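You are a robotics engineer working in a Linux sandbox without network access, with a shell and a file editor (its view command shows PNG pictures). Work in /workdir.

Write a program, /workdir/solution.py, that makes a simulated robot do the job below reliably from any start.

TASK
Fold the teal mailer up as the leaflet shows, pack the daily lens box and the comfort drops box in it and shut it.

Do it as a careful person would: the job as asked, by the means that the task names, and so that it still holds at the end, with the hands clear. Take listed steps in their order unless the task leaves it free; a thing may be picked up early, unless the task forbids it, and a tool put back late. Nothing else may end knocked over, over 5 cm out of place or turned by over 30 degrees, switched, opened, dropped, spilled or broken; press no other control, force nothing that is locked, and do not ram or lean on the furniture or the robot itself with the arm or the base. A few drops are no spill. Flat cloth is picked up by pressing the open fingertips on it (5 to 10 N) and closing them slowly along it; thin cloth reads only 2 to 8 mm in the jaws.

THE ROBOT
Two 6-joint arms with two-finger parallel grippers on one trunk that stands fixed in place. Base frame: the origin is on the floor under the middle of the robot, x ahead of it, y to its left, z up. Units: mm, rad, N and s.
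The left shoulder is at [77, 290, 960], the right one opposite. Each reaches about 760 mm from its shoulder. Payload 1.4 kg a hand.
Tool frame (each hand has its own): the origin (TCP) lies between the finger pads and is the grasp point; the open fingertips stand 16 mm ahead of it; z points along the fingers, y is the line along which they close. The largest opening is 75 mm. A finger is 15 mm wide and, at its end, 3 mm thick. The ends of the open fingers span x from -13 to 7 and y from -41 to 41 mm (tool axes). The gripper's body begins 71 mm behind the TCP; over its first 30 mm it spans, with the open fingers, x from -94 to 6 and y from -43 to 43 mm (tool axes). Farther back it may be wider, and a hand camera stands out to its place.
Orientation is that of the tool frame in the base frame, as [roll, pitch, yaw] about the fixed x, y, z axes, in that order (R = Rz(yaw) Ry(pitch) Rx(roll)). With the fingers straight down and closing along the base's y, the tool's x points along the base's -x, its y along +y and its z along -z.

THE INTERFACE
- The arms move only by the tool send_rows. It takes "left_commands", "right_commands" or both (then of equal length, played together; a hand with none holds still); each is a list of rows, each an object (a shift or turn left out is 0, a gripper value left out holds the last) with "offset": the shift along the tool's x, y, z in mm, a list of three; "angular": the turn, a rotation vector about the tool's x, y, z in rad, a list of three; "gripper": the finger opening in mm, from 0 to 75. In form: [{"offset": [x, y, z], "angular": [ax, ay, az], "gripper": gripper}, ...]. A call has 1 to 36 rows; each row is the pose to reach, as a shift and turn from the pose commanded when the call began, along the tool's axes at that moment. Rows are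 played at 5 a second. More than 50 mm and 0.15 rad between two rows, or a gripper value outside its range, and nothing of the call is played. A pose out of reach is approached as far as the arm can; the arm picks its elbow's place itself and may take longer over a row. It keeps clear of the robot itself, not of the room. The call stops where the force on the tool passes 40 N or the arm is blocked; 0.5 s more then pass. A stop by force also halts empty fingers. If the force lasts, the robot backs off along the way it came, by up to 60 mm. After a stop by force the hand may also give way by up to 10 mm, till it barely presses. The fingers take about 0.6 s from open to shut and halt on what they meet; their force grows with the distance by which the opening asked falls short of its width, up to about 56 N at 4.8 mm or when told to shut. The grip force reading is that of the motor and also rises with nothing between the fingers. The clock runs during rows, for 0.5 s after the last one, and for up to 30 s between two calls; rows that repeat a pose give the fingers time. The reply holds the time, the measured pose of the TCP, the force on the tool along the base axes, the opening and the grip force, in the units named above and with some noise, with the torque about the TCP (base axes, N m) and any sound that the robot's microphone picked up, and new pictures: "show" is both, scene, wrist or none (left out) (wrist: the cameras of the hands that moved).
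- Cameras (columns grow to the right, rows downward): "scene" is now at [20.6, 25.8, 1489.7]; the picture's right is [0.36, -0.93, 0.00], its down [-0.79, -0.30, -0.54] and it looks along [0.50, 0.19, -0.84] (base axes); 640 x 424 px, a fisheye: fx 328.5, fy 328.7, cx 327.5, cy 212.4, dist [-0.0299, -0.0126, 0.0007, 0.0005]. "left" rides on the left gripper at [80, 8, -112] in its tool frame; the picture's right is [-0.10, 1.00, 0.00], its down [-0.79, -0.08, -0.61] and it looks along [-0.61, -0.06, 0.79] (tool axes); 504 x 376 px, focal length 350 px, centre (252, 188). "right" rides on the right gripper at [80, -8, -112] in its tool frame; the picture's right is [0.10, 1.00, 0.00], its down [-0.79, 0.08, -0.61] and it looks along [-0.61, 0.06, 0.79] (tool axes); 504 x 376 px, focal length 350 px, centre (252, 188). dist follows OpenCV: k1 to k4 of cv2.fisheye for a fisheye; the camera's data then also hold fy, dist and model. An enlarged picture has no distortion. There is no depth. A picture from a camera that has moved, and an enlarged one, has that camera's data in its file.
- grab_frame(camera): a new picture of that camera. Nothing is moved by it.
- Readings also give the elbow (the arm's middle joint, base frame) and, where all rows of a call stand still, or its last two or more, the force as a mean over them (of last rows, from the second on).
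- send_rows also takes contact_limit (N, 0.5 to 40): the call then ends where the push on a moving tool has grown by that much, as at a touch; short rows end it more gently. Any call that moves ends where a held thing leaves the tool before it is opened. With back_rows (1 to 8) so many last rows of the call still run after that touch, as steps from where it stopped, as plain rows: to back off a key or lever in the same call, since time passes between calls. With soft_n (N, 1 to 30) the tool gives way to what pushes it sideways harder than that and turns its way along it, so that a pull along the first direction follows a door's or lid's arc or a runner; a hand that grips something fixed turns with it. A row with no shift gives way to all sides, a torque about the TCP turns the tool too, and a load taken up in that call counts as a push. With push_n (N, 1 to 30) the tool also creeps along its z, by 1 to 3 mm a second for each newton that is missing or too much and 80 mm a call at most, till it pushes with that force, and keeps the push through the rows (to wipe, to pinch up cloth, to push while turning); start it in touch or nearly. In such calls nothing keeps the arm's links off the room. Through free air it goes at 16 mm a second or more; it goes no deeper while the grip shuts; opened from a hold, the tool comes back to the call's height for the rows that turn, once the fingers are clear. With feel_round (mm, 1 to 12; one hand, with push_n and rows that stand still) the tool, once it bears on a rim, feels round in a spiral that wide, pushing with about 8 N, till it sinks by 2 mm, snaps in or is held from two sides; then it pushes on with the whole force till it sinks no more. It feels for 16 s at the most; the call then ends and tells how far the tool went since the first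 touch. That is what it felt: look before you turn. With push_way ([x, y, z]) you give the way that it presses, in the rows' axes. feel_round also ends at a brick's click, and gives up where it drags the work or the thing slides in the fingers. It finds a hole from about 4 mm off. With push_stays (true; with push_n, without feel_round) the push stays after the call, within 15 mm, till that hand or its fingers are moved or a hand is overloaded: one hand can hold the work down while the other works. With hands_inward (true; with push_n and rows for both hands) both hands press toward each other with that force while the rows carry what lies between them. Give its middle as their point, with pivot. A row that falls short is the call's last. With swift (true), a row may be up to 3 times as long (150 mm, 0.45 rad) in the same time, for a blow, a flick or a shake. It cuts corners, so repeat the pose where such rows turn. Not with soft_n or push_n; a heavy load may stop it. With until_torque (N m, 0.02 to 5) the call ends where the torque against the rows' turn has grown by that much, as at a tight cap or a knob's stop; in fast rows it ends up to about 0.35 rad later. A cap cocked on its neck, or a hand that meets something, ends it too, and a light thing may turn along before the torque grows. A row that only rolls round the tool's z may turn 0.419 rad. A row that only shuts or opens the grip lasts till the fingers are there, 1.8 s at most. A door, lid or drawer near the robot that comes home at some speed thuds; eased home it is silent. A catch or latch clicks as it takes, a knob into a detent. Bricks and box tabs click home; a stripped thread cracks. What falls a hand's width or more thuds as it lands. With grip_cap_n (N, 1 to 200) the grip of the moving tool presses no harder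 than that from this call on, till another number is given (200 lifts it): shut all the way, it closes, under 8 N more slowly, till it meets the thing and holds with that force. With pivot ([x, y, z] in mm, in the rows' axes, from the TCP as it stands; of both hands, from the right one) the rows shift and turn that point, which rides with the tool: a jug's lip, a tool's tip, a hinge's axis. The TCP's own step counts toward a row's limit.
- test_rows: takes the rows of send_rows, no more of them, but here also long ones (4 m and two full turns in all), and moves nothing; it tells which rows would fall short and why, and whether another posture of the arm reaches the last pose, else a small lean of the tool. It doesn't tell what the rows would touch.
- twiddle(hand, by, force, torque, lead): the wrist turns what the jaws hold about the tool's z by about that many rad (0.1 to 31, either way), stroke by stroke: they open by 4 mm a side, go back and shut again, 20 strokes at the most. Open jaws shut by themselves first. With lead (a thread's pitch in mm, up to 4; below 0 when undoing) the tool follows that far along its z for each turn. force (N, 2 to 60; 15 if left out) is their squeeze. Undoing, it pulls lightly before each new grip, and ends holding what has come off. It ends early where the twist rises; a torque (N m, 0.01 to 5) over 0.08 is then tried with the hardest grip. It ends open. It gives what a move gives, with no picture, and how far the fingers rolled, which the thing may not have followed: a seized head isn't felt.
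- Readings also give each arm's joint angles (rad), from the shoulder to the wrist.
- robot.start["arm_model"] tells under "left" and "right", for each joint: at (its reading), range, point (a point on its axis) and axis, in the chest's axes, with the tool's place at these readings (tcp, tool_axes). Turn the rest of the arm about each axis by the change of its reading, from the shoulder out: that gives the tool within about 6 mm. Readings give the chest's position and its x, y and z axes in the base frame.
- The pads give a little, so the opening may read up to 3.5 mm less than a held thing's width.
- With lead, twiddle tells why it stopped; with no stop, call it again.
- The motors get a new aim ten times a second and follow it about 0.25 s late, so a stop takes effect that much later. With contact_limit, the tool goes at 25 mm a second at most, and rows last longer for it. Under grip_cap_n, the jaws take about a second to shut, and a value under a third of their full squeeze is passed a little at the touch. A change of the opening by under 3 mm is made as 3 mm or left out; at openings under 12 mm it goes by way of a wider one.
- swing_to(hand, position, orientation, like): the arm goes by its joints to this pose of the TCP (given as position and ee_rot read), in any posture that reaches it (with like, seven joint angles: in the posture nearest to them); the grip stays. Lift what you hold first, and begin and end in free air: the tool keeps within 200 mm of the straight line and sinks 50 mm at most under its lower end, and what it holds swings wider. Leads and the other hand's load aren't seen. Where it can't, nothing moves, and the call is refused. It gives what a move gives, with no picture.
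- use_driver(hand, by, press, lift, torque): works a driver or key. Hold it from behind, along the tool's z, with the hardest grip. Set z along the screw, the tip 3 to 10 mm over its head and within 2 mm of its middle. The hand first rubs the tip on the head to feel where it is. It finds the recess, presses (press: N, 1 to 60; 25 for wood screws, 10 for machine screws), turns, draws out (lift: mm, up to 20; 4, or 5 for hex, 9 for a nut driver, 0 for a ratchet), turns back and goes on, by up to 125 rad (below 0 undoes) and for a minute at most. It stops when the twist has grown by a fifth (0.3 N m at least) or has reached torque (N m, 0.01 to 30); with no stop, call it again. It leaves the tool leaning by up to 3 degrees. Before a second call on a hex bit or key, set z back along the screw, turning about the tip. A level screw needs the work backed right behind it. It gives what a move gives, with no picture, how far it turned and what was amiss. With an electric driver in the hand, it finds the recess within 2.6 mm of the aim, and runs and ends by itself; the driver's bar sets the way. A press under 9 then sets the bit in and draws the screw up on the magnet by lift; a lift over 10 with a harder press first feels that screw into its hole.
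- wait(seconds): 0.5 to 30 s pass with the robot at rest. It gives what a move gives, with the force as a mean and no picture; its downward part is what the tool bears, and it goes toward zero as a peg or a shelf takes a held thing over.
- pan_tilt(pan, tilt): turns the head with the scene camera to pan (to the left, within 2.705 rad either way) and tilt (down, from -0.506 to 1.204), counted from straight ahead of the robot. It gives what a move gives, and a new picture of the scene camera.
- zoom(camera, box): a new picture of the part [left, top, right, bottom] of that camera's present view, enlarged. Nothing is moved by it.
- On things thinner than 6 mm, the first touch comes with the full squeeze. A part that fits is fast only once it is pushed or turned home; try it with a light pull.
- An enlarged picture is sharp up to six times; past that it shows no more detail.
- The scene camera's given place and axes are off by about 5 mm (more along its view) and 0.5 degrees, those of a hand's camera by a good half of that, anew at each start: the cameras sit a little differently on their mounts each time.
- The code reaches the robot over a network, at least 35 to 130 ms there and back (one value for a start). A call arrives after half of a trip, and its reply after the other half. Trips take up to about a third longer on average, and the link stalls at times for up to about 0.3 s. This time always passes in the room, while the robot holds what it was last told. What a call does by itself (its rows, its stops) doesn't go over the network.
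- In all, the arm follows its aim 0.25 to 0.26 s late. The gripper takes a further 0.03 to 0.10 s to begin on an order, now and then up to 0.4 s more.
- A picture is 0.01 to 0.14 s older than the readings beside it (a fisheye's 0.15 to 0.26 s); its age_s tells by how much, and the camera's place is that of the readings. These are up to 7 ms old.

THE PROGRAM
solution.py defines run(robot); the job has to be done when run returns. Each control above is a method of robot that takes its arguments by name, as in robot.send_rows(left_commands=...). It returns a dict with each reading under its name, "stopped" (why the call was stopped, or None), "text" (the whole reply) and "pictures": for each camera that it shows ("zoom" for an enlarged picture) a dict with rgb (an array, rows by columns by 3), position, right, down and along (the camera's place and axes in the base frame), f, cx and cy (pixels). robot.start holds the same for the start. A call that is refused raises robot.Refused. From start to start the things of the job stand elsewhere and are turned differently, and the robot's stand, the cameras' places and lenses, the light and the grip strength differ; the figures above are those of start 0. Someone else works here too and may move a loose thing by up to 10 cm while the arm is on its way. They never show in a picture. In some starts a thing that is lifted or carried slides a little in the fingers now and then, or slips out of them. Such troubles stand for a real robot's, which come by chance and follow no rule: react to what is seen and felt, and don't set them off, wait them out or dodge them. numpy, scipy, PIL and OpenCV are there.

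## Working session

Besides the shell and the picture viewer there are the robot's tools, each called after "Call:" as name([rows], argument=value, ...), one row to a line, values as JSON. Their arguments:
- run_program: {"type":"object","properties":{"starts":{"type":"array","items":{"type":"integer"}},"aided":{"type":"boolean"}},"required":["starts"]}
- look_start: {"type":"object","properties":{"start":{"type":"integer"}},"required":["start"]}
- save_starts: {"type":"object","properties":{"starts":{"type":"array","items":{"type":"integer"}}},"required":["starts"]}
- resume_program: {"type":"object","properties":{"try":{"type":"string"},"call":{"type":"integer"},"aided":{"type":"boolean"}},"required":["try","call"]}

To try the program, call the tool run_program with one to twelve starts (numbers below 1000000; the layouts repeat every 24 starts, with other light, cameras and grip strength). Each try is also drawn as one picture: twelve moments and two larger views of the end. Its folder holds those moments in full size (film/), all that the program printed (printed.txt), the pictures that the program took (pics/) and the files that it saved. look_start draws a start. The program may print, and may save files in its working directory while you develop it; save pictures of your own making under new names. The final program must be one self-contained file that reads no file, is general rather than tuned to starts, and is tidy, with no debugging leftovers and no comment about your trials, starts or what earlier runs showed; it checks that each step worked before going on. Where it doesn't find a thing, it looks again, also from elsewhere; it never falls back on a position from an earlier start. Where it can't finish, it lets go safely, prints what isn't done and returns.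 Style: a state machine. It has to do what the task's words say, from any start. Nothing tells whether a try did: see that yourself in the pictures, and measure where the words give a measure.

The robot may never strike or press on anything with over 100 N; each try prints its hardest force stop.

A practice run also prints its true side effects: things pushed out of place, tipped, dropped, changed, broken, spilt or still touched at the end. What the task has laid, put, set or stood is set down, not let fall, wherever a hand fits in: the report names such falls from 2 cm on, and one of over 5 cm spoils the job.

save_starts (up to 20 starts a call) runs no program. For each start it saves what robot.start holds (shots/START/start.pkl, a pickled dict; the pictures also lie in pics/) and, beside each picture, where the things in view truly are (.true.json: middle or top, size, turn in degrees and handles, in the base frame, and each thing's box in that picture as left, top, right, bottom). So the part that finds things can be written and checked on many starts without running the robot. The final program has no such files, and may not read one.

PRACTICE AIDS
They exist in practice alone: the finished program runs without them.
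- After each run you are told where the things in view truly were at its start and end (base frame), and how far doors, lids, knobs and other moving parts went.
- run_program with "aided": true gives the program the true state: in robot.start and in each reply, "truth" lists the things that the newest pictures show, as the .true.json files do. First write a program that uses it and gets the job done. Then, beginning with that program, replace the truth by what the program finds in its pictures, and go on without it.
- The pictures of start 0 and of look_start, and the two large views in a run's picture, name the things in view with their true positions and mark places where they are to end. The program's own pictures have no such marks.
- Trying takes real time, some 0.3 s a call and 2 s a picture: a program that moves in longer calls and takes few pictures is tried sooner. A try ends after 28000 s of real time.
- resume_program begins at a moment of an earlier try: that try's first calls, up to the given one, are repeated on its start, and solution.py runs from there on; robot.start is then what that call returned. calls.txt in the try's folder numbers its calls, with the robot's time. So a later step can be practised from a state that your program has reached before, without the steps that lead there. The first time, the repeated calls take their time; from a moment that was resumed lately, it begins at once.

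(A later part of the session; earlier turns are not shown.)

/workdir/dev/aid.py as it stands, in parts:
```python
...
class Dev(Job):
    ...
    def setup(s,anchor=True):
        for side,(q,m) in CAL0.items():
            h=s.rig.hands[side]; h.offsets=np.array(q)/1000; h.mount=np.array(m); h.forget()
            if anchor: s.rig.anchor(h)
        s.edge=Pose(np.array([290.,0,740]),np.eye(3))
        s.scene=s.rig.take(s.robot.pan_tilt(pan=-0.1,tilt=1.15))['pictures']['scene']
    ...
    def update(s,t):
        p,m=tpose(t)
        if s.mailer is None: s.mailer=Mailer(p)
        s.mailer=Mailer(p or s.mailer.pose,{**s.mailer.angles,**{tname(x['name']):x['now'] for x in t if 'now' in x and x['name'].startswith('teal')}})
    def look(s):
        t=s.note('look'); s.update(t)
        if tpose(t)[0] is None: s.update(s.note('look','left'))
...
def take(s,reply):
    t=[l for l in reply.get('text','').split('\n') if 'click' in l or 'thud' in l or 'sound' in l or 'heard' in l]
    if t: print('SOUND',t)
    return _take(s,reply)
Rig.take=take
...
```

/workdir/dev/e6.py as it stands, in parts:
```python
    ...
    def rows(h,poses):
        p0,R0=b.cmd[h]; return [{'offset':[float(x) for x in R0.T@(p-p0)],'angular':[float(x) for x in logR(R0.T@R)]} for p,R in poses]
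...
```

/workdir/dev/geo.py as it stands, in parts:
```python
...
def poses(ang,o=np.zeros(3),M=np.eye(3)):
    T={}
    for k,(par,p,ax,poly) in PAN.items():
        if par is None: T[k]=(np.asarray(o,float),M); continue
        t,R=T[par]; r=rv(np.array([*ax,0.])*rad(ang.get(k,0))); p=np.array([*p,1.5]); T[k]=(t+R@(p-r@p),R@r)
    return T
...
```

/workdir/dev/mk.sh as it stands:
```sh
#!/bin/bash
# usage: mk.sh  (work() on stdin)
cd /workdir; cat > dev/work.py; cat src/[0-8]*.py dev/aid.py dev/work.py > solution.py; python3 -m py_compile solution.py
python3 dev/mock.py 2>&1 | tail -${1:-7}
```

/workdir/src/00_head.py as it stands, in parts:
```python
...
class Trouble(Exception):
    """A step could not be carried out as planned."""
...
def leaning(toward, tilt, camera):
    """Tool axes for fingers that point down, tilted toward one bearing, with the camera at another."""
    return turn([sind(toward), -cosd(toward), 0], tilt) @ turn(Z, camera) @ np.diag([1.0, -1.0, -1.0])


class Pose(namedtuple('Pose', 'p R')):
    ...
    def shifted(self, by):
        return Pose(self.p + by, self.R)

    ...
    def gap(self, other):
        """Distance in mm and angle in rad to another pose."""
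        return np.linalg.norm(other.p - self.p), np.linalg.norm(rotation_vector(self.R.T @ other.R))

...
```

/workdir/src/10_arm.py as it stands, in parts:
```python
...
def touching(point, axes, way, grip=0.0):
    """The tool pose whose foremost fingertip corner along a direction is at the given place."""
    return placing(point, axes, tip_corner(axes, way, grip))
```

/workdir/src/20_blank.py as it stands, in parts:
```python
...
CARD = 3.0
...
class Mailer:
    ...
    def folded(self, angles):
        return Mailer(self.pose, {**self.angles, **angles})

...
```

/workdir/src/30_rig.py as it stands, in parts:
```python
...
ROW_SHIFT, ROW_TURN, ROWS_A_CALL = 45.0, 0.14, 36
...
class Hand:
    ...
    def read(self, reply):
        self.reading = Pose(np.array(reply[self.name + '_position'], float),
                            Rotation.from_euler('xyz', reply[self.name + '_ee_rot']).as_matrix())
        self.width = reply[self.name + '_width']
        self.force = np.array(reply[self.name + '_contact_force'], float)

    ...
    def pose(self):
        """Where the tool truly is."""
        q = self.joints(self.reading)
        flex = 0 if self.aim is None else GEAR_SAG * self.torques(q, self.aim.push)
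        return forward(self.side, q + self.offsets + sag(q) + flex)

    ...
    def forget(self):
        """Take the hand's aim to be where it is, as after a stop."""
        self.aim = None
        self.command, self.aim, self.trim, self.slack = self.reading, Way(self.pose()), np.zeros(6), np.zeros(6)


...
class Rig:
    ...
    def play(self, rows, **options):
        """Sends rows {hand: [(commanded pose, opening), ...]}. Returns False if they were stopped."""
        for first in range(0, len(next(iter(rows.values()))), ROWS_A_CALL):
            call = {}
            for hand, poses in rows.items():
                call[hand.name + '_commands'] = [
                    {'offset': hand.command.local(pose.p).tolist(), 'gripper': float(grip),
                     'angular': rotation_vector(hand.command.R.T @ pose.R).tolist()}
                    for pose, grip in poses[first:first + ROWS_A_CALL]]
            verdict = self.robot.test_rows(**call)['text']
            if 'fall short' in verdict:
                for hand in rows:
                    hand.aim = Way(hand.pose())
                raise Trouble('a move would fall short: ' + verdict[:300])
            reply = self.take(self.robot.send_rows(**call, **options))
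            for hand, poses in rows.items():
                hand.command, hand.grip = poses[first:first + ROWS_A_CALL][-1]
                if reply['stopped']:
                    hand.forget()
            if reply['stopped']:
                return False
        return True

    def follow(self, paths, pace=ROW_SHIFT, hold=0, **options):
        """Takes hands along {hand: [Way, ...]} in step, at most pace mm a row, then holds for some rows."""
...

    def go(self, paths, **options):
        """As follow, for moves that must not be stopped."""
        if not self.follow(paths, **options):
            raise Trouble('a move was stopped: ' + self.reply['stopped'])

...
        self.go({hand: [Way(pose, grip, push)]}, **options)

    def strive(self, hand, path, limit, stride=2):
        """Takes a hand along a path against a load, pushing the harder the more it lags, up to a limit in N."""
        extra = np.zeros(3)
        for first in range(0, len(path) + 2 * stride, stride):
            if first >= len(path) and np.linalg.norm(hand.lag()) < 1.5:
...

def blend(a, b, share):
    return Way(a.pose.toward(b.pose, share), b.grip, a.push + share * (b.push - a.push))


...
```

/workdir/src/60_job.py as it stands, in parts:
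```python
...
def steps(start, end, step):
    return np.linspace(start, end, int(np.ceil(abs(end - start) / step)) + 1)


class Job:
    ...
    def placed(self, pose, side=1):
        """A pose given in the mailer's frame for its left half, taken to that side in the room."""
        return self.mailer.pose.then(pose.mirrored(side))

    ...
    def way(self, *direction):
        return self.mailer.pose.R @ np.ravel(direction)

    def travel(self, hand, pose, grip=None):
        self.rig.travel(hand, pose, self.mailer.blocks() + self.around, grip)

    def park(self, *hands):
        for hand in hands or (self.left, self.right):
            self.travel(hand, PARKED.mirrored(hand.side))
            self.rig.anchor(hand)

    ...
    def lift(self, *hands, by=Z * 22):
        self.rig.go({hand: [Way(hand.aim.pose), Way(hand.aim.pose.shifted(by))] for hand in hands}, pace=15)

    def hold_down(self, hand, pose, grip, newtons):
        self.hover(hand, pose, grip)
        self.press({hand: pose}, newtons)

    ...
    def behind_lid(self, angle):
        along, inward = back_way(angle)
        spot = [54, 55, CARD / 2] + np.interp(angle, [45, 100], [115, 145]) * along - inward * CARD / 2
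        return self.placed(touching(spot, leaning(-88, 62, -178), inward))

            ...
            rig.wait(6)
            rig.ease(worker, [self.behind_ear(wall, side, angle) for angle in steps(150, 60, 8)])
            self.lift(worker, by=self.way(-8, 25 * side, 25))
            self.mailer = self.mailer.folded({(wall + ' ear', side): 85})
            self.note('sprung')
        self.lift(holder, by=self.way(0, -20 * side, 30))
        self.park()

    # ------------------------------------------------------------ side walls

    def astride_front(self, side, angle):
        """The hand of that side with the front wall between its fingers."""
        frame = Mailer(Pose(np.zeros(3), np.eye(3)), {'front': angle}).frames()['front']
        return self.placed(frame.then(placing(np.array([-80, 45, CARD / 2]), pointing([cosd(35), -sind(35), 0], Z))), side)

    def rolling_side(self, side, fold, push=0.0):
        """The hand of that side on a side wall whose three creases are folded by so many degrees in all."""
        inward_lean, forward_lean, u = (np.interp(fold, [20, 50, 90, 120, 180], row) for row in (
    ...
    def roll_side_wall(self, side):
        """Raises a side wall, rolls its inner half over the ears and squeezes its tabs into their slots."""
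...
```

```bash
cd /workdir; python3 - <<'EOF'
s=open('src/30_rig.py').read()
old=s[s.index("            for hand, poses in rows.items():\n                hand.command, hand.grip"):s.index("        return True\n\n    def follow")]
s=s.replace(old,'''            for hand, poses in rows.items():
                hand.command, hand.grip = poses[first:first + ROWS_A_CALL][-1]
            if reply['stopped']:
                for hand in self.hands.values():
                    hand.forget()
                return False
''')
old=s[s.index("    def go(self, paths"):s.index("    def move(self")]
s=s.replace(old,'''    def go(self, paths, **options):
        """As follow, but carries on where card only slid between the fingers; any other stop is trouble."""
        resting = {hand: [hand.aim] for hand in self.hands.values()}
        for _ in range(6):
            if self.follow(paths, **options):
                return
            if 'left the tool' not in self.reply['stopped']:
                break
            paths = {**resting, **{hand: remainder(path, hand.aim.pose) for hand, path in paths.items()}}
        raise Trouble('a move was stopped: ' + self.reply['stopped'])

''')
s=s.replace('''def blend(a, b''','''def remainder(path, pose):
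    """What is left of a path from its nearest place to a pose."""
    return path[np.argmin([np.dot(pose.gap(way.pose), [1, 100]) for way in path]):]


def blend(a, b''')
open('src/30_rig.py','w').write(s)
s=open('src/60_job.py').read()
s=s.replace('''    # ------------------------------------------------------------ side walls
''','''    def stand_back_wall(self):
        rig, left, right = self.rig, self.left, self.right
        self.hold_down(right, self.placed(touching(np.array([0, 8, CARD]), leaning(-85, 40, 92), -Z), -1), 0, 15)
        start = self.mailer.angles['back'] - 14
        self.travel(left, self.behind_lid(start).shifted(self.way(0, 100, 0)), 0)
        rig.move(left, self.behind_lid(start), pace=25)
        rig.go({left: [Way(self.behind_lid(angle)) for angle in [*steps(start, 94, 6), *steps(94, 70, 4)]]})
        rig.move(left, left.aim.pose.shifted(self.way(10, 100, 30)))
        self.lift(right, by=self.way(0, -20, 30))
        self.mailer = self.mailer.folded({'back': 80})
        self.park()

    # ------------------------------------------------------------ side walls
''')
open('src/60_job.py','w').write(s)
s=open('dev/aid.py').read()
s=s.replace("    if t: print('SOUND',t)","    if t: print('SOUND',t)\n    if reply.get('stopped'): print('STOP',reply['stopped'][:70])")
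open('dev/aid.py','w').write(s)
EOF
dev/mk.sh <<'EOF'
MOCK=((380,0),0,{'back':70,'front':70})
def work(d):
    d.setup(); d.half=75; d.look(); d.mailer.angles.update(back=68,front=71); d.stand_back_wall(); d.roll_side_wall(1); d.look()
EOF
```

```text
mock ok 124 calls 80 s; cpu 0.9
```

Call:
resume_program(try="runs/027_start0", call=372, aided=true)

```text
start 0: the program ran to its end; ended at 499 s after 133 calls; force stops 0; side effects: none; picture: runs/029_start0/film.png
truly, at the start (base frame, mm): teal mailer middle [461.0, -58.0, 741.0], turned -86.0 degrees; daily lens box middle [450.0, 282.0, 750.0], turned 140.0 degrees; teal mailer inside top [465.0, -57.0, 743.0], turned -86.0 degrees; comfort drops box middle [468.0, -362.0, 749.0], turned -164.0 degrees; teal mailer left front ear middle [370.0, 45.0, 741.0], turned to -0.0 degrees (shut 90.0, open 0.0); teal mailer left inner wall middle [448.0, 131.0, 741.0], turned to 0.0 degrees (shut 90.0, open 0.0); teal mailer left wall top middle [450.0, 97.0, 741.0], turned to 0.0 degrees (shut 90.0, open 0.0); teal mailer left outer wall middle [453.0, 62.0, 741.0], turned to -0.0 degrees (shut 90.0, open 0.0); teal mailer front wall middle [376.0, -63.0, 741.0], turned to 0.0 degrees (shut 90.0, open 0.0); teal mailer left back ear middle [537.0, 56.0, 741.0], turned to 0.0 degrees (shut 90.0, open 0.0); mailing box middle [617.0, -518.0, 770.0], turned 155.0 degrees; teal mailer back wall middle [546.0, -52.0, 741.0], turned to -0.0 degrees (shut 90.0, open 0.0); teal mailer right front ear middle [384.0, -172.0, 741.0], turned to -0.0 degrees (shut 90.0, open 0.0); teal mailer left lid wing middle [623.0, 53.0, 741.0], turned to 0.0 degrees (shut 90.0, open 0.0); teal mailer right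 inner wall middle [473.0, -246.0, 741.0], turned to 0.0 degrees (shut 90.0, open 0.0); teal mailer right outer wall middle [469.0, -177.0, 741.0], turned to -0.0 degrees (shut 90.0, open 0.0)
truly, at the end (base frame, mm): teal mailer middle [380.0, -1.0, 741.0], turned -90.0 degrees; daily lens box middle [450.0, 282.0, 750.0], turned 140.0 degrees; teal mailer inside top [384.0, -1.0, 743.0], turned -90.0 degrees; comfort drops box middle [468.0, -362.0, 749.0], turned -164.0 degrees; teal mailer right inner wall middle [381.0, -190.0, 742.0], turned to 0.2 degrees (shut 90.0, open 0.0); teal mailer left wall top middle [379.0, 126.0, 795.0], turned to 39.4 degrees (shut 90.0, open 0.0); teal mailer right wall top middle [380.0, -156.0, 742.0], turned to -0.2 degrees (shut 90.0, open 0.0); teal mailer left inner wall middle [380.0, 96.0, 806.0], turned to 73.1 degrees (shut 90.0, open 0.0); teal mailer left lid wing middle [456.0, 99.0, 855.0], turned to 4.1 degrees (shut 90.0, open 0.0); teal mailer left outer wall middle [379.0, 107.0, 766.0], turned to 51.8 degrees (shut 90.0, open 0.0); teal mailer right lid wing middle [458.0, -101.0, 855.0], turned to 0.0 degrees (shut 90.0, open 0.0); teal mailer right outer wall middle [380.0, -121.0, 742.0], turned to 0.4 degrees (shut 90.0, open 0.0); teal mailer left front ear middle [345.0, 84.0, 775.0], turned to 89.1 degrees (shut 90.0, open 0.0); teal mailer right front ear middle [345.0, -86.0, 775.0], turned to 90.2 degrees (shut 90.0, open 0.0); teal mailer left back ear middle [416.0, 87.0, 776.0], turned to 82.0 degrees (shut 90.0, open 0.0); teal mailer right back ear middle [417.0, -89.0, 776.0], turned to 83.1 degrees (shut 90.0, open 0.0)
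truly, parts that move: teal mailer left front ear turns from 90 (shut) to 0 (open) degrees: -0 at the start, -0 to 90.1 on the way, 89.1 at the end; teal mailer left inner wall turns from 90 (shut) to 0 (open) degrees: 0 at the start, 0 to 124.4 on the way, 73.1 at the end; teal mailer left wall top turns from 90 (shut) to 0 (open) degrees: 0 at the start, 0 to 72 on the way, 39.4 at the end; teal mailer left outer wall turns from 90 (shut) to 0 (open) degrees: -0 at the start, -0 to 90.5 on the way, 51.8 at the end; teal mailer front wall turns from 90 (shut) to 0 (open) degrees: 0 at the start, 0 to 88.2 on the way, 81.8 at the end; teal mailer left back ear turns from 90 (shut) to 0 (open) degrees: 0 at the start, 0 to 100.3 on the way, 82 at the end; teal mailer back wall turns from 90 (shut) to 0 (open) degrees: -0 at the start, -0 to 80.1 on the way, 78.7 at the end; teal mailer right front ear turns from 90 (shut) to 0 (open) degrees: -0 at the start, -0 to 90.3 on the way, 90.2 at the end
look: M(383,-1,741) y0 t0 Rfe=90 Lfe=89 Lw=4 Rbe=83 Lbe=82 | 
under: M(377,0,817) y1 t11 Rfe=90 front=55 Rbe=83 Lfe=89 back=76 Lbe=82 | l e[-3  0 -1] F[ 3  1 -2] w0 r e[-2  0  0] F[ 2  2 -1] w2
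look: M(379,-2,742) y0 t0 Li=6 Rfe=90 front=87 Lt=7 Lo=13 Rbe=83 Lfe=89 back=74 Lbe=82 | l e[1 0 0] F[-1  0  0] w0 r e[-1 -2 -4] F[-3  3 23] w2 P[  0   0 -20]
90: M(379,-2,742) y0 t0 Li=5 Rfe=90 front=88 Lt=6 Lfe=89 Lo=84 Rbe=83 Lw=4 Lbe=88 back=74 | l e[ 0  1 -1] F[-2  1  0] w0 P[0 0 0] r e[-1 -2 -4] F[-2  2 23] w2 P[  0   0 -20]
180: M(379,-2,741) y0 t0 Lt=72 Li=17 Rfe=90 front=88 Lo=87 Lfe=89 Lbe=94 Lw=4 Rbe=83 back=74 | l e[ 0  3 -2] F[-1  1  3] w58 P[-1  0  0] r e[-1 -1 -3] F[-2 -2 25] w2 P[  0   2 -20]
215: M(379,-2,741) y0 t0 Li=63 Lt=61 Lo=90 Rfe=90 Lfe=90 Lbe=94 front=88 back=74 Rbe=83 Lw=4 | l e[ 0  0 -1] F[-2  0  4] w49 P[ 0  0 -3] r e[-1 -2 -4] F[-1  3 25] w2 P[  0   0 -20]
STOP stopped in row 5 (left hand): the held thing left the tool; the comman
STOP stopped in row 4 (left hand): the held thing left the tool; the comman
250: M(379,-2,741) y0 t0 Li=110 Lo=89 Lt=46 Lfe=89 Rfe=90 Lbe=89 front=88 back=75 Rbe=83 Lw=4 | l e[ 3 -1  2] F[0 1 6] w26 r e[-3 -1 -5] F[-2 -2 32] w2 P[  0   0 -20]
STOP stopped in row 3 (left hand): the held thing left the tool; the comman
STOP stopped in row 4 (left hand): the held thing left the tool; the comman
STOP stopped in row 3 (left hand): the held thing left the tool; the comman
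STOP stopped in row 3 (left hand): the held thing left the tool; the comman
squeezed: M(380,-1,742) y0 t0 Li=123 Lo=90 Lt=57 Lfe=90 Lbe=90 Rfe=90 front=88 Rbe=83 back=79 Lw=4 | l e[ 4 -1  1] F[1 0 0] w8 r e[-4  0 -5] F[ 0 -4 27] w2 P[  0   0 -20]
open: M(380,-1,742) y0 t0 Li=111 Lo=90 Lt=49 Lfe=89 Lbe=89 Rfe=90 front=88 Rbe=83 back=79 Lw=4 | l e[ 3 -5  1] F[ 2 -1  0] w30 r e[-4  0 -5] F[ 1 -4 27] w2 P[  0   0 -20]
look: M(380,-1,741) y0 t0 Lt=39 Li=73 Lw=4 Lo=52 Lfe=89 Rfe=90 Lbe=82 Rbe=83 |
```

```bash
cd /workdir; ls; wc -l src/*.py dev/*; cat src/00_head.py src/20_blank.py
```

```text
__pycache__
dev
pics
runs
shots
solution.py
src
start0
      94 src/00_head.py
     108 src/10_arm.py
      69 src/20_blank.py
     275 src/30_rig.py
     296 src/60_job.py
      76 dev/aid.py
   89573 dev/cal0.pkl
      57 dev/core.py
      17 dev/e1.py
      25 dev/e10.py
      28 dev/e2.py
      23 dev/e3.py
      25 dev/e4.py
      17 dev/e5.py
      27 dev/e6.py
      29 dev/e7.py
      31 dev/e8.py
      22 dev/e9.py
      31 dev/exp_common.py
     106 dev/geo.py
      42 dev/kin.py
      85 dev/lib0.py
       4 dev/mk.sh
      38 dev/mock.py
      10 dev/sh.py
      16 dev/t10.py
      14 dev/t11.py
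      14 dev/t12.py
      36 dev/t13.py
       7 dev/t2.py
       6 dev/t3.py
      15 dev/t4.py
      26 dev/t5.py
       8 dev/t6.py
      42 dev/t7.py
      12 dev/t8.py
      11 dev/t9.py
      10 dev/t_kin.py
      14 dev/v1.py
      26 dev/v2.py
       5 dev/v3.py
      49 dev/vis0.py
       3 dev/work.py
   91422 total
"""Folds the teal mailer, packs the lens box and the drops box in it and shuts it.

Units are mm, N and s; the angles of creases and of leaning tools are in degrees.
The mailer's own frame has its origin on the table under the middle of its base,
u toward the lid, v to the left and z up.
"""
from collections import namedtuple

import cv2
import numpy as np
from scipy.optimize import least_squares
from scipy.spatial.transform import Rotation

X, Y, Z = np.eye(3)
MIRROR = np.diag([1.0, -1.0, 1.0])
TABLE = 740.0


class Trouble(Exception):
    """A step could not be carried out as planned."""


# ---------------------------------------------------------------- geometry

def unit(v):
    return np.asarray(v, float) / np.linalg.norm(v)


def cross(a, b):
    return np.array([a[1] * b[2] - a[2] * b[1], a[2] * b[0] - a[0] * b[2], a[0] * b[1] - a[1] * b[0]])


def sind(degrees):
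    return np.sin(np.radians(degrees))


def cosd(degrees):
    return np.cos(np.radians(degrees))


def rotation(vector):
    return cv2.Rodrigues(np.asarray(vector, float))[0]


def rotation_vector(matrix):
    return Rotation.from_matrix(matrix).as_rotvec()


def turn(axis, degrees):
    return rotation(np.asarray(axis, float) * np.radians(degrees))


def pointing(fingers, closing):
    """Tool axes with the fingers along one direction, closing as nearly as can be along another."""
    z = unit(fingers)
    y = unit(closing - z * (z @ closing))
    return np.column_stack([cross(y, z), y, z])


def leaning(toward, tilt, camera):
    """Tool axes for fingers that point down, tilted toward one bearing, with the camera at another."""
    return turn([sind(toward), -cosd(toward), 0], tilt) @ turn(Z, camera) @ np.diag([1.0, -1.0, -1.0])


class Pose(namedtuple('Pose', 'p R')):
    """A place and its axes."""

    def at(self, *point):
        return self.p + self.R @ np.ravel(point)

    def map(self, points):
        return self.p + points @ self.R.T

    def local(self, points):
        return (points - self.p) @ self.R

    def then(self, other):
        return Pose(self.at(other.p), self.R @ other.R)

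    def shifted(self, by):
        return Pose(self.p + by, self.R)

    def toward(self, other, share):
        swing = rotation_vector(self.R.T @ other.R)
        return Pose(self.p + share * (other.p - self.p), self.R @ rotation(share * swing))

    def gap(self, other):
        """Distance in mm and angle in rad to another pose."""
        return np.linalg.norm(other.p - self.p), np.linalg.norm(rotation_vector(self.R.T @ other.R))

    def mirrored(self, side):
        return self if side > 0 else Pose(MIRROR @ self.p, MIRROR @ self.R @ MIRROR)


# ---------------------------------------------------------------- the mailer

CARD = 3.0
Panel = namedtuple('Panel', 'parent pivot axis outline')


def arc(u, v, radius, start, end):
    return [(u + radius * cosd(a), v + radius * sind(a)) for a in np.linspace(start, end, 6)]


def oblong(u0, u1, v0, v1):
    return [(u0, v0), (u1, v0), (u1, v1), (u0, v1)]


def die_cut():
    """The panels of the flat blank, parents first. A crease's angle grows as its panel folds up."""
    tuck = [(219.5, -72), *arc(255.5, -52, 20, -90, 0), *arc(255.5, 52, 20, 0, 90), (219.5, 72)]
    front = [(-54, -85), (-54, 85), (-116, 85), *arc(-116, 0, 11, 90, -90), (-116, -85)]
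    ear = np.array([(56.5, 85), (114.5, 85), (113, 110), (98, 134), (60, 134), (56.5, 130)])
    inner = [(-51, 158.4), (51, 158.4), (47.5, 217.5), (38, 217.5), (37, 220.5), (18, 220.5), (17, 217.5),
             (-17, 217.5), (-18, 220.5), (-37, 220.5), (-38, 217.5), (-47.5, 217.5)]
    wing = [(118, 76.5), (212, 76.5), (194, 130), (161, 130), (140, 116), (129, 106), (123, 97), (120, 88)]
    panels = {'base': (None, (0, 0), Z, oblong(-54, 54, -88, 88)),
              'front': ('base', (-54, 0), Y, front),
              'back': ('base', (54, 0), -Y, oblong(54, 117.5, -85, 85)),
              'lid': ('back', (117.5, 0), -Y, oblong(117.5, 219.5, -76.5, 76.5)),
              'tuck': ('lid', (219.5, 0), -Y, tuck)}
    for side in (1, -1):
        for name, parent, v, outline in (('front ear', 'front', 85, ear * [-1, 1]), ('back ear', 'back', 85, ear),
                                         ('outer', 'base', 88, oblong(-54.5, 54.5, 88, 151.4)),
                                         ('top', ('outer', side), 151.4, oblong(-51, 51, 151.4, 158.4)),
                                         ('inner', ('top', side), 158.4, inner), ('wing', 'lid', 76.5, wing)):
            panels[name, side] = (parent, (0, side * v), side * X, np.array(outline) * [1, side])
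    return {name: Panel(parent, np.array([*pivot, CARD / 2]), axis, np.array(outline, float))
            for name, (parent, pivot, axis, outline) in panels.items()}


PANELS = die_cut()


class Mailer:
    """Where the mailer is and how far each crease is folded."""

    def __init__(self, pose, angles=None):
        self.pose = pose
        self.angles = {name: 0.0 for name in PANELS if name != 'base'}
        self.angles.update(angles or {})

    def folded(self, angles):
        return Mailer(self.pose, {**self.angles, **angles})

    def frames(self):
        """For each panel, the pose that takes places on the flat blank to where they are now."""
        frames = {'base': self.pose}
        for name, angle in self.angles.items():
            panel = PANELS[name]
            axes = turn(panel.axis, angle)
            frames[name] = frames[panel.parent].then(Pose(panel.pivot - axes @ panel.pivot, axes))
        return frames

    def blocks(self):
        """The panels as blocks: the pose of the middle and the half sizes."""
        blocks = []
        for name, frame in self.frames().items():
            low, high = PANELS[name].outline.min(0), PANELS[name].outline.max(0)
            blocks.append((Pose(frame.at(*(low + high) / 2, CARD / 2), frame.R), [*(high - low) / 2, CARD / 2]))
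        return blocks
```

```bash
cd /workdir; cat src/30_rig.py
```

```text
# ---------------------------------------------------------------- moving the hands

ROW_SHIFT, ROW_TURN, ROWS_A_CALL = 45.0, 0.14, 36
PARKED = placing(np.array([300.0, 400.0, 930.0]), leaning(0, 0, 200))
MOUNTING_PLATE = (Pose(np.array([40.0, 0.0, 880.0]), np.eye(3)), [112.0, 405.0, 13.0])

NO_PUSH = np.zeros(3)

# A place on a hand's way: the tool's true pose, the opening, and the force that the fingertips are to exert there.
Way = namedtuple('Way', 'pose grip push', defaults=(None, NO_PUSH))


class Hand:
    """One arm: what it reads, what it was told, and how far both are from where it truly is."""

    def __init__(self, name, side):
        self.name, self.side = name, side
        self.offsets = np.zeros(6)      # true joint angles less the readings, without the sag
        self.mount = np.zeros(6)        # shift and turn of the hand's camera from its given place
        self.trim = np.zeros(6)         # what has to be added to the joints' aims where the hand is now
        self.slack = np.zeros(6)        # the way, -1 to 1, in which each joint's friction was last taken up
        self.reading = self.command = self.aim = self.grip = self.width = self.force = None

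    def read(self, reply):
        self.reading = Pose(np.array(reply[self.name + '_position'], float),
                            Rotation.from_euler('xyz', reply[self.name + '_ee_rot']).as_matrix())
        self.width = reply[self.name + '_width']
        self.force = np.array(reply[self.name + '_contact_force'], float)

    def joints(self, pose):
        q = inverse(self.side, pose)
        if q is None:
            raise Trouble(f'a pose is out of the {self.name} arm\'s reach')
        return q

    def torques(self, q, push):
        """What the joints bear while the fingertips exert a force."""
        return joint_torques(q, [(6, right_arm(q)[1].at(TIP), push * [1, -self.side, 1])])

    def pose(self):
        """Where the tool truly is."""
        q = self.joints(self.reading)
        flex = 0 if self.aim is None else GEAR_SAG * self.torques(q, self.aim.push)
        return forward(self.side, q + self.offsets + sag(q) + flex)

    def lag(self):
        """From where the fingertips are to where they should be."""
        return self.aim.pose.at(TIP) - self.pose().at(TIP)

    def compliance(self):
        """The fingertips' give in mm per N."""
        q = self.joints(self.aim.pose)
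        levers = np.array([self.torques(q, way) for way in (X, Y, Z)])
        return 1000 * levers * (1 / STIFFNESS - GEAR_SAG) @ levers.T

    def wanted(self, way):
        """The joint aims that would hold the tool at this place on its way, but for friction."""
        q = self.joints(way.pose)
        return q - self.offsets - sag(q) + self.torques(q, way.push) * (1 / STIFFNESS - GEAR_SAG)

    def order(self, way):
        """The pose to command so that the tool truly comes to this place on its way."""
        wanted = self.wanted(way)
        self.slack = np.clip(self.slack + (wanted - self.wanted(self.aim)) / FRICTION_LAG, -1, 1)
        self.aim = way
        return forward(self.side, wanted + self.trim + self.slack * FRICTION_LAG)

    def forget(self):
        """Take the hand's aim to be where it is, as after a stop."""
        self.aim = None
        self.command, self.aim, self.trim, self.slack = self.reading, Way(self.pose()), np.zeros(6), np.zeros(6)


def rows_between(a, b, pace):
    distance, angle = a.gap(b)
    return max(1, int(np.ceil(max(distance / pace, angle / ROW_TURN))))


class Rig:
    """Moves the hands in true coordinates."""

    def __init__(self, robot):
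        self.robot = robot
        self.left, self.right = Hand('left', 1), Hand('right', -1)
        self.hands = {1: self.left, -1: self.right}
        self.sounds = ''
        self.take(robot.start)
        for hand in self.hands.values():
            hand.forget()
            hand.grip = hand.width

    def take(self, reply):
        self.reply = reply
        for hand in self.hands.values():
            hand.read(reply)
        return reply

    def play(self, rows, **options):
        """Sends rows {hand: [(commanded pose, opening), ...]}. Returns False if they were stopped."""
        for first in range(0, len(next(iter(rows.values()))), ROWS_A_CALL):
            call = {}
            for hand, poses in rows.items():
                call[hand.name + '_commands'] = [
                    {'offset': hand.command.local(pose.p).tolist(), 'gripper': float(grip),
                     'angular': rotation_vector(hand.command.R.T @ pose.R).tolist()}
                    for pose, grip in poses[first:first + ROWS_A_CALL]]
            verdict = self.robot.test_rows(**call)['text']
            if 'fall short' in verdict:
                for hand in rows:
                    hand.aim = Way(hand.pose())
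                raise Trouble('a move would fall short: ' + verdict[:300])
            reply = self.take(self.robot.send_rows(**call, **options))
            for hand, poses in rows.items():
                hand.command, hand.grip = poses[first:first + ROWS_A_CALL][-1]
            if reply['stopped']:
                for hand in self.hands.values():
                    hand.forget()
                return False
        return True

    def follow(self, paths, pace=ROW_SHIFT, hold=0, **options):
        """Takes hands along {hand: [Way, ...]} in step, at most pace mm a row, then holds for some rows."""
        for hand, path in paths.items():
            for way in path:
                hand.joints(way.pose)
        rows = {hand: [(hand.command, hand.grip)] for hand in paths}
        for i in range(max(map(len, paths.values()))):
            ways = {hand: path[min(i, len(path) - 1)] for hand, path in paths.items()}
            starts = {hand: hand.aim for hand in paths}
            count = max(rows_between(starts[hand].pose, way.pose, pace) for hand, way in ways.items())
            for share in np.arange(1, count + 1) / count:
                orders = {hand: hand.order(blend(starts[hand], way, share)) for hand, way in ways.items()}
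                parts = max(rows_between(rows[hand][-1][0], order, ROW_SHIFT + 4) for hand, order in orders.items())
                for hand, order in orders.items():
                    last, grip = rows[hand][-1]
                    grip = grip if ways[hand].grip is None else ways[hand].grip
                    rows[hand] += [(last.toward(order, (k + 1) / parts), grip) for k in range(parts)]
        return self.play({hand: poses[1:] + poses[-1:] * hold for hand, poses in rows.items()}, **options)

    def go(self, paths, **options):
        """As follow, but carries on where card only slid between the fingers; any other stop is trouble."""
        resting = {hand: [hand.aim] for hand in self.hands.values()}
        for _ in range(6):
            if self.follow(paths, **options):
                return
            if 'left the tool' not in self.reply['stopped']:
                break
            paths = {**resting, **{hand: remainder(path, hand.aim.pose) for hand, path in paths.items()}}
        raise Trouble('a move was stopped: ' + self.reply['stopped'])

    def move(self, hand, pose, grip=None, push=NO_PUSH, **options):
        self.go({hand: [Way(pose, grip, push)]}, **options)

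    def strive(self, hand, path, limit, stride=2):
        """Takes a hand along a path against a load, pushing the harder the more it lags, up to a limit in N."""
        extra = np.zeros(3)
        for first in range(0, len(path) + 2 * stride, stride):
            if first >= len(path) and np.linalg.norm(hand.lag()) < 1.5:
                break
            ways = path[min(first, len(path) - 1):first + stride]
            self.go({hand: [way._replace(push=capped(way.push + extra, limit)) for way in ways]})
            extra = hand.aim.push - ways[-1].push + 0.7 * np.linalg.solve(hand.compliance() + 0.8 * np.eye(3), hand.lag())

    def ease(self, hand, path, **options):
        """Takes a hand along a path while its push fades away."""
        shares = np.clip(np.linspace(1, -0.4, len(path)), 0, 1)
        self.go({hand: [way._replace(push=hand.aim.push * share) for way, share in zip(path, shares)]}, **options)

    def set_grip(self, hand, grip, **options):
        self.go({hand: [hand.aim._replace(grip=grip)]}, hold=2, **options)

    def settle(self, *hands, tolerance=0.8):
        """Takes out what the soft joints leave between the aim of free hands and their readings."""
        for _ in range(3):
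            off = [hand for hand in hands if np.linalg.norm(hand.lag()) > tolerance]
            if not off:
                return
            for hand in off:
                error = hand.joints(hand.aim.pose) - hand.joints(hand.pose())
                slack = np.clip(hand.slack + 2 * error / FRICTION_LAG * (error * hand.slack < 0), -1, 1)
                hand.trim, hand.slack = np.clip(hand.trim + 0.8 * error, -0.03, 0.03), slack
            self.go({hand: [hand.aim] for hand in off}, hold=1)

    def anchor(self, hand):
        """Commands the present aim of a free hand outright, so that the rows that follow start from a known pose."""
        hand.trim = np.zeros(6)
        order = hand.order(hand.aim)
        self.take(self.robot.swing_to(
            hand=hand.name, position=order.p.tolist(), orientation=Rotation.from_matrix(order.R).as_euler('xyz').tolist(),
            like=np.insert(hand.joints(order), 2, 0.0).tolist()))
        hand.command = order

    def wait(self, seconds):
        self.take(self.robot.wait(seconds=seconds))

    def clearance(self, hand, blocks):
        """A function that gives the room round the arm at given joint angles."""
        other = self.hands[-hand.side]
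        other_centres, other_radii = arm_balls(other.side, other.joints(other.aim.pose), other.grip)
        blocks = [*blocks, MOUNTING_PLATE]
        middles, axes = np.array([b[0].p for b in blocks]), np.array([b[0].R for b in blocks])
        halves = np.array([b[1] for b in blocks])

        def room(q, grip):
            centres, radii = arm_balls(hand.side, q, grip)
            beyond = np.maximum(np.abs((centres - middles[:, None]) @ axes) - halves[:, None], 0)
            apart = np.linalg.norm(centres[:, None] - other_centres, axis=2) - other_radii
            return (np.minimum.reduce([np.linalg.norm(beyond, axis=2).min(0), apart.min(1), centres[:, 2] - TABLE]) - radii).min()
        return room

    def travel(self, hand, pose, blocks, grip=None):
        """Takes a hand to a pose by its joints, on a way that keeps clear of the blocks and the other arm."""
        grip = hand.grip if grip is None else grip
        route = plan_route(hand.side, hand.joints(hand.aim.pose), hand.joints(pose),
                           lambda q, room=self.clearance(hand, blocks): room(q, grip))
        if abs(grip - hand.grip) > 1 and grip < hand.grip:
            self.set_grip(hand, grip)
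        hand.trim = np.zeros(6)
        self.go({hand: [Way(forward(hand.side, q), grip) for q in route]})


def capped(vector, limit):
    return vector * limit / max(np.linalg.norm(vector), limit)


def remainder(path, pose):
    """What is left of a path from its nearest place to a pose."""
    return path[np.argmin([np.dot(pose.gap(way.pose), [1, 100]) for way in path]):]


def blend(a, b, share):
    return Way(a.pose.toward(b.pose, share), b.grip, a.push + share * (b.push - a.push))


def joint_steps(side, a, b, shift, angle):
    """Joint angles from a (left out) to b, so close that the tool moves by no more than shift and angle between them."""
    poses = [forward(side, a + (b - a) * share) for share in np.linspace(0, 1, 5)]
    steps = np.max([p.gap(q) for p, q in zip(poses, poses[1:])], axis=0) / [shift, angle]
    count = max(1, int(np.ceil(4 * steps.max())))
    return [a + (b - a) * (k + 1) / count for k in range(count)]


def plan_route(side, start, goal, room, margin=22.0):
    """Joint angles from start to goal, straight or by way of one or two postures, that leave room round the arm."""
    ends = [(forward(side, q), min(room(q), margin) - 2) for q in (start, goal)]

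    def free(a, b):
        steps = joint_steps(side, a, b, 12, 0.07)
        for q in steps[len(steps) // 2::-4] + steps[::-1]:
            pose = forward(side, q)
            needed = min(near + 0.15 * np.dot(pose.gap(end), [1, 100]) for end, near in ends)
            if room(q) < min(margin, needed):
                return False
        return True

    def vias():
        yield []
        random = np.random.default_rng(0)
        for spread in np.repeat(np.linspace(0.3, 1.6, 14), 30):
            posts = []
            for share in ([random.uniform(0.1, 0.9)] if random.random() < 0.5 else [0.1, 0.9]):
                pose = forward(side, start + share * (goal - start))
                shift = (random.normal(size=3) * 60 + [0, 40 * side, 70]) * spread
                posts.append(inverse(side, Pose(pose.p + shift, rotation(random.normal(size=3) * 0.2 * spread) @ pose.R)))
            if all(q is not None and (q > JOINT_LOW + 0.08).all() and (q < JOINT_HIGH - 0.08).all() and room(q) > margin
                   for q in posts):
                yield posts

    for posts in vias():
        legs = list(zip([start, *posts], [*posts, goal]))
        if all(free(a, b) for a, b in legs):
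            return [q for a, b in legs for q in joint_steps(side, a, b, ROW_SHIFT - 6, ROW_TURN - 0.025)]
    raise Trouble('no free way for the arm')
```

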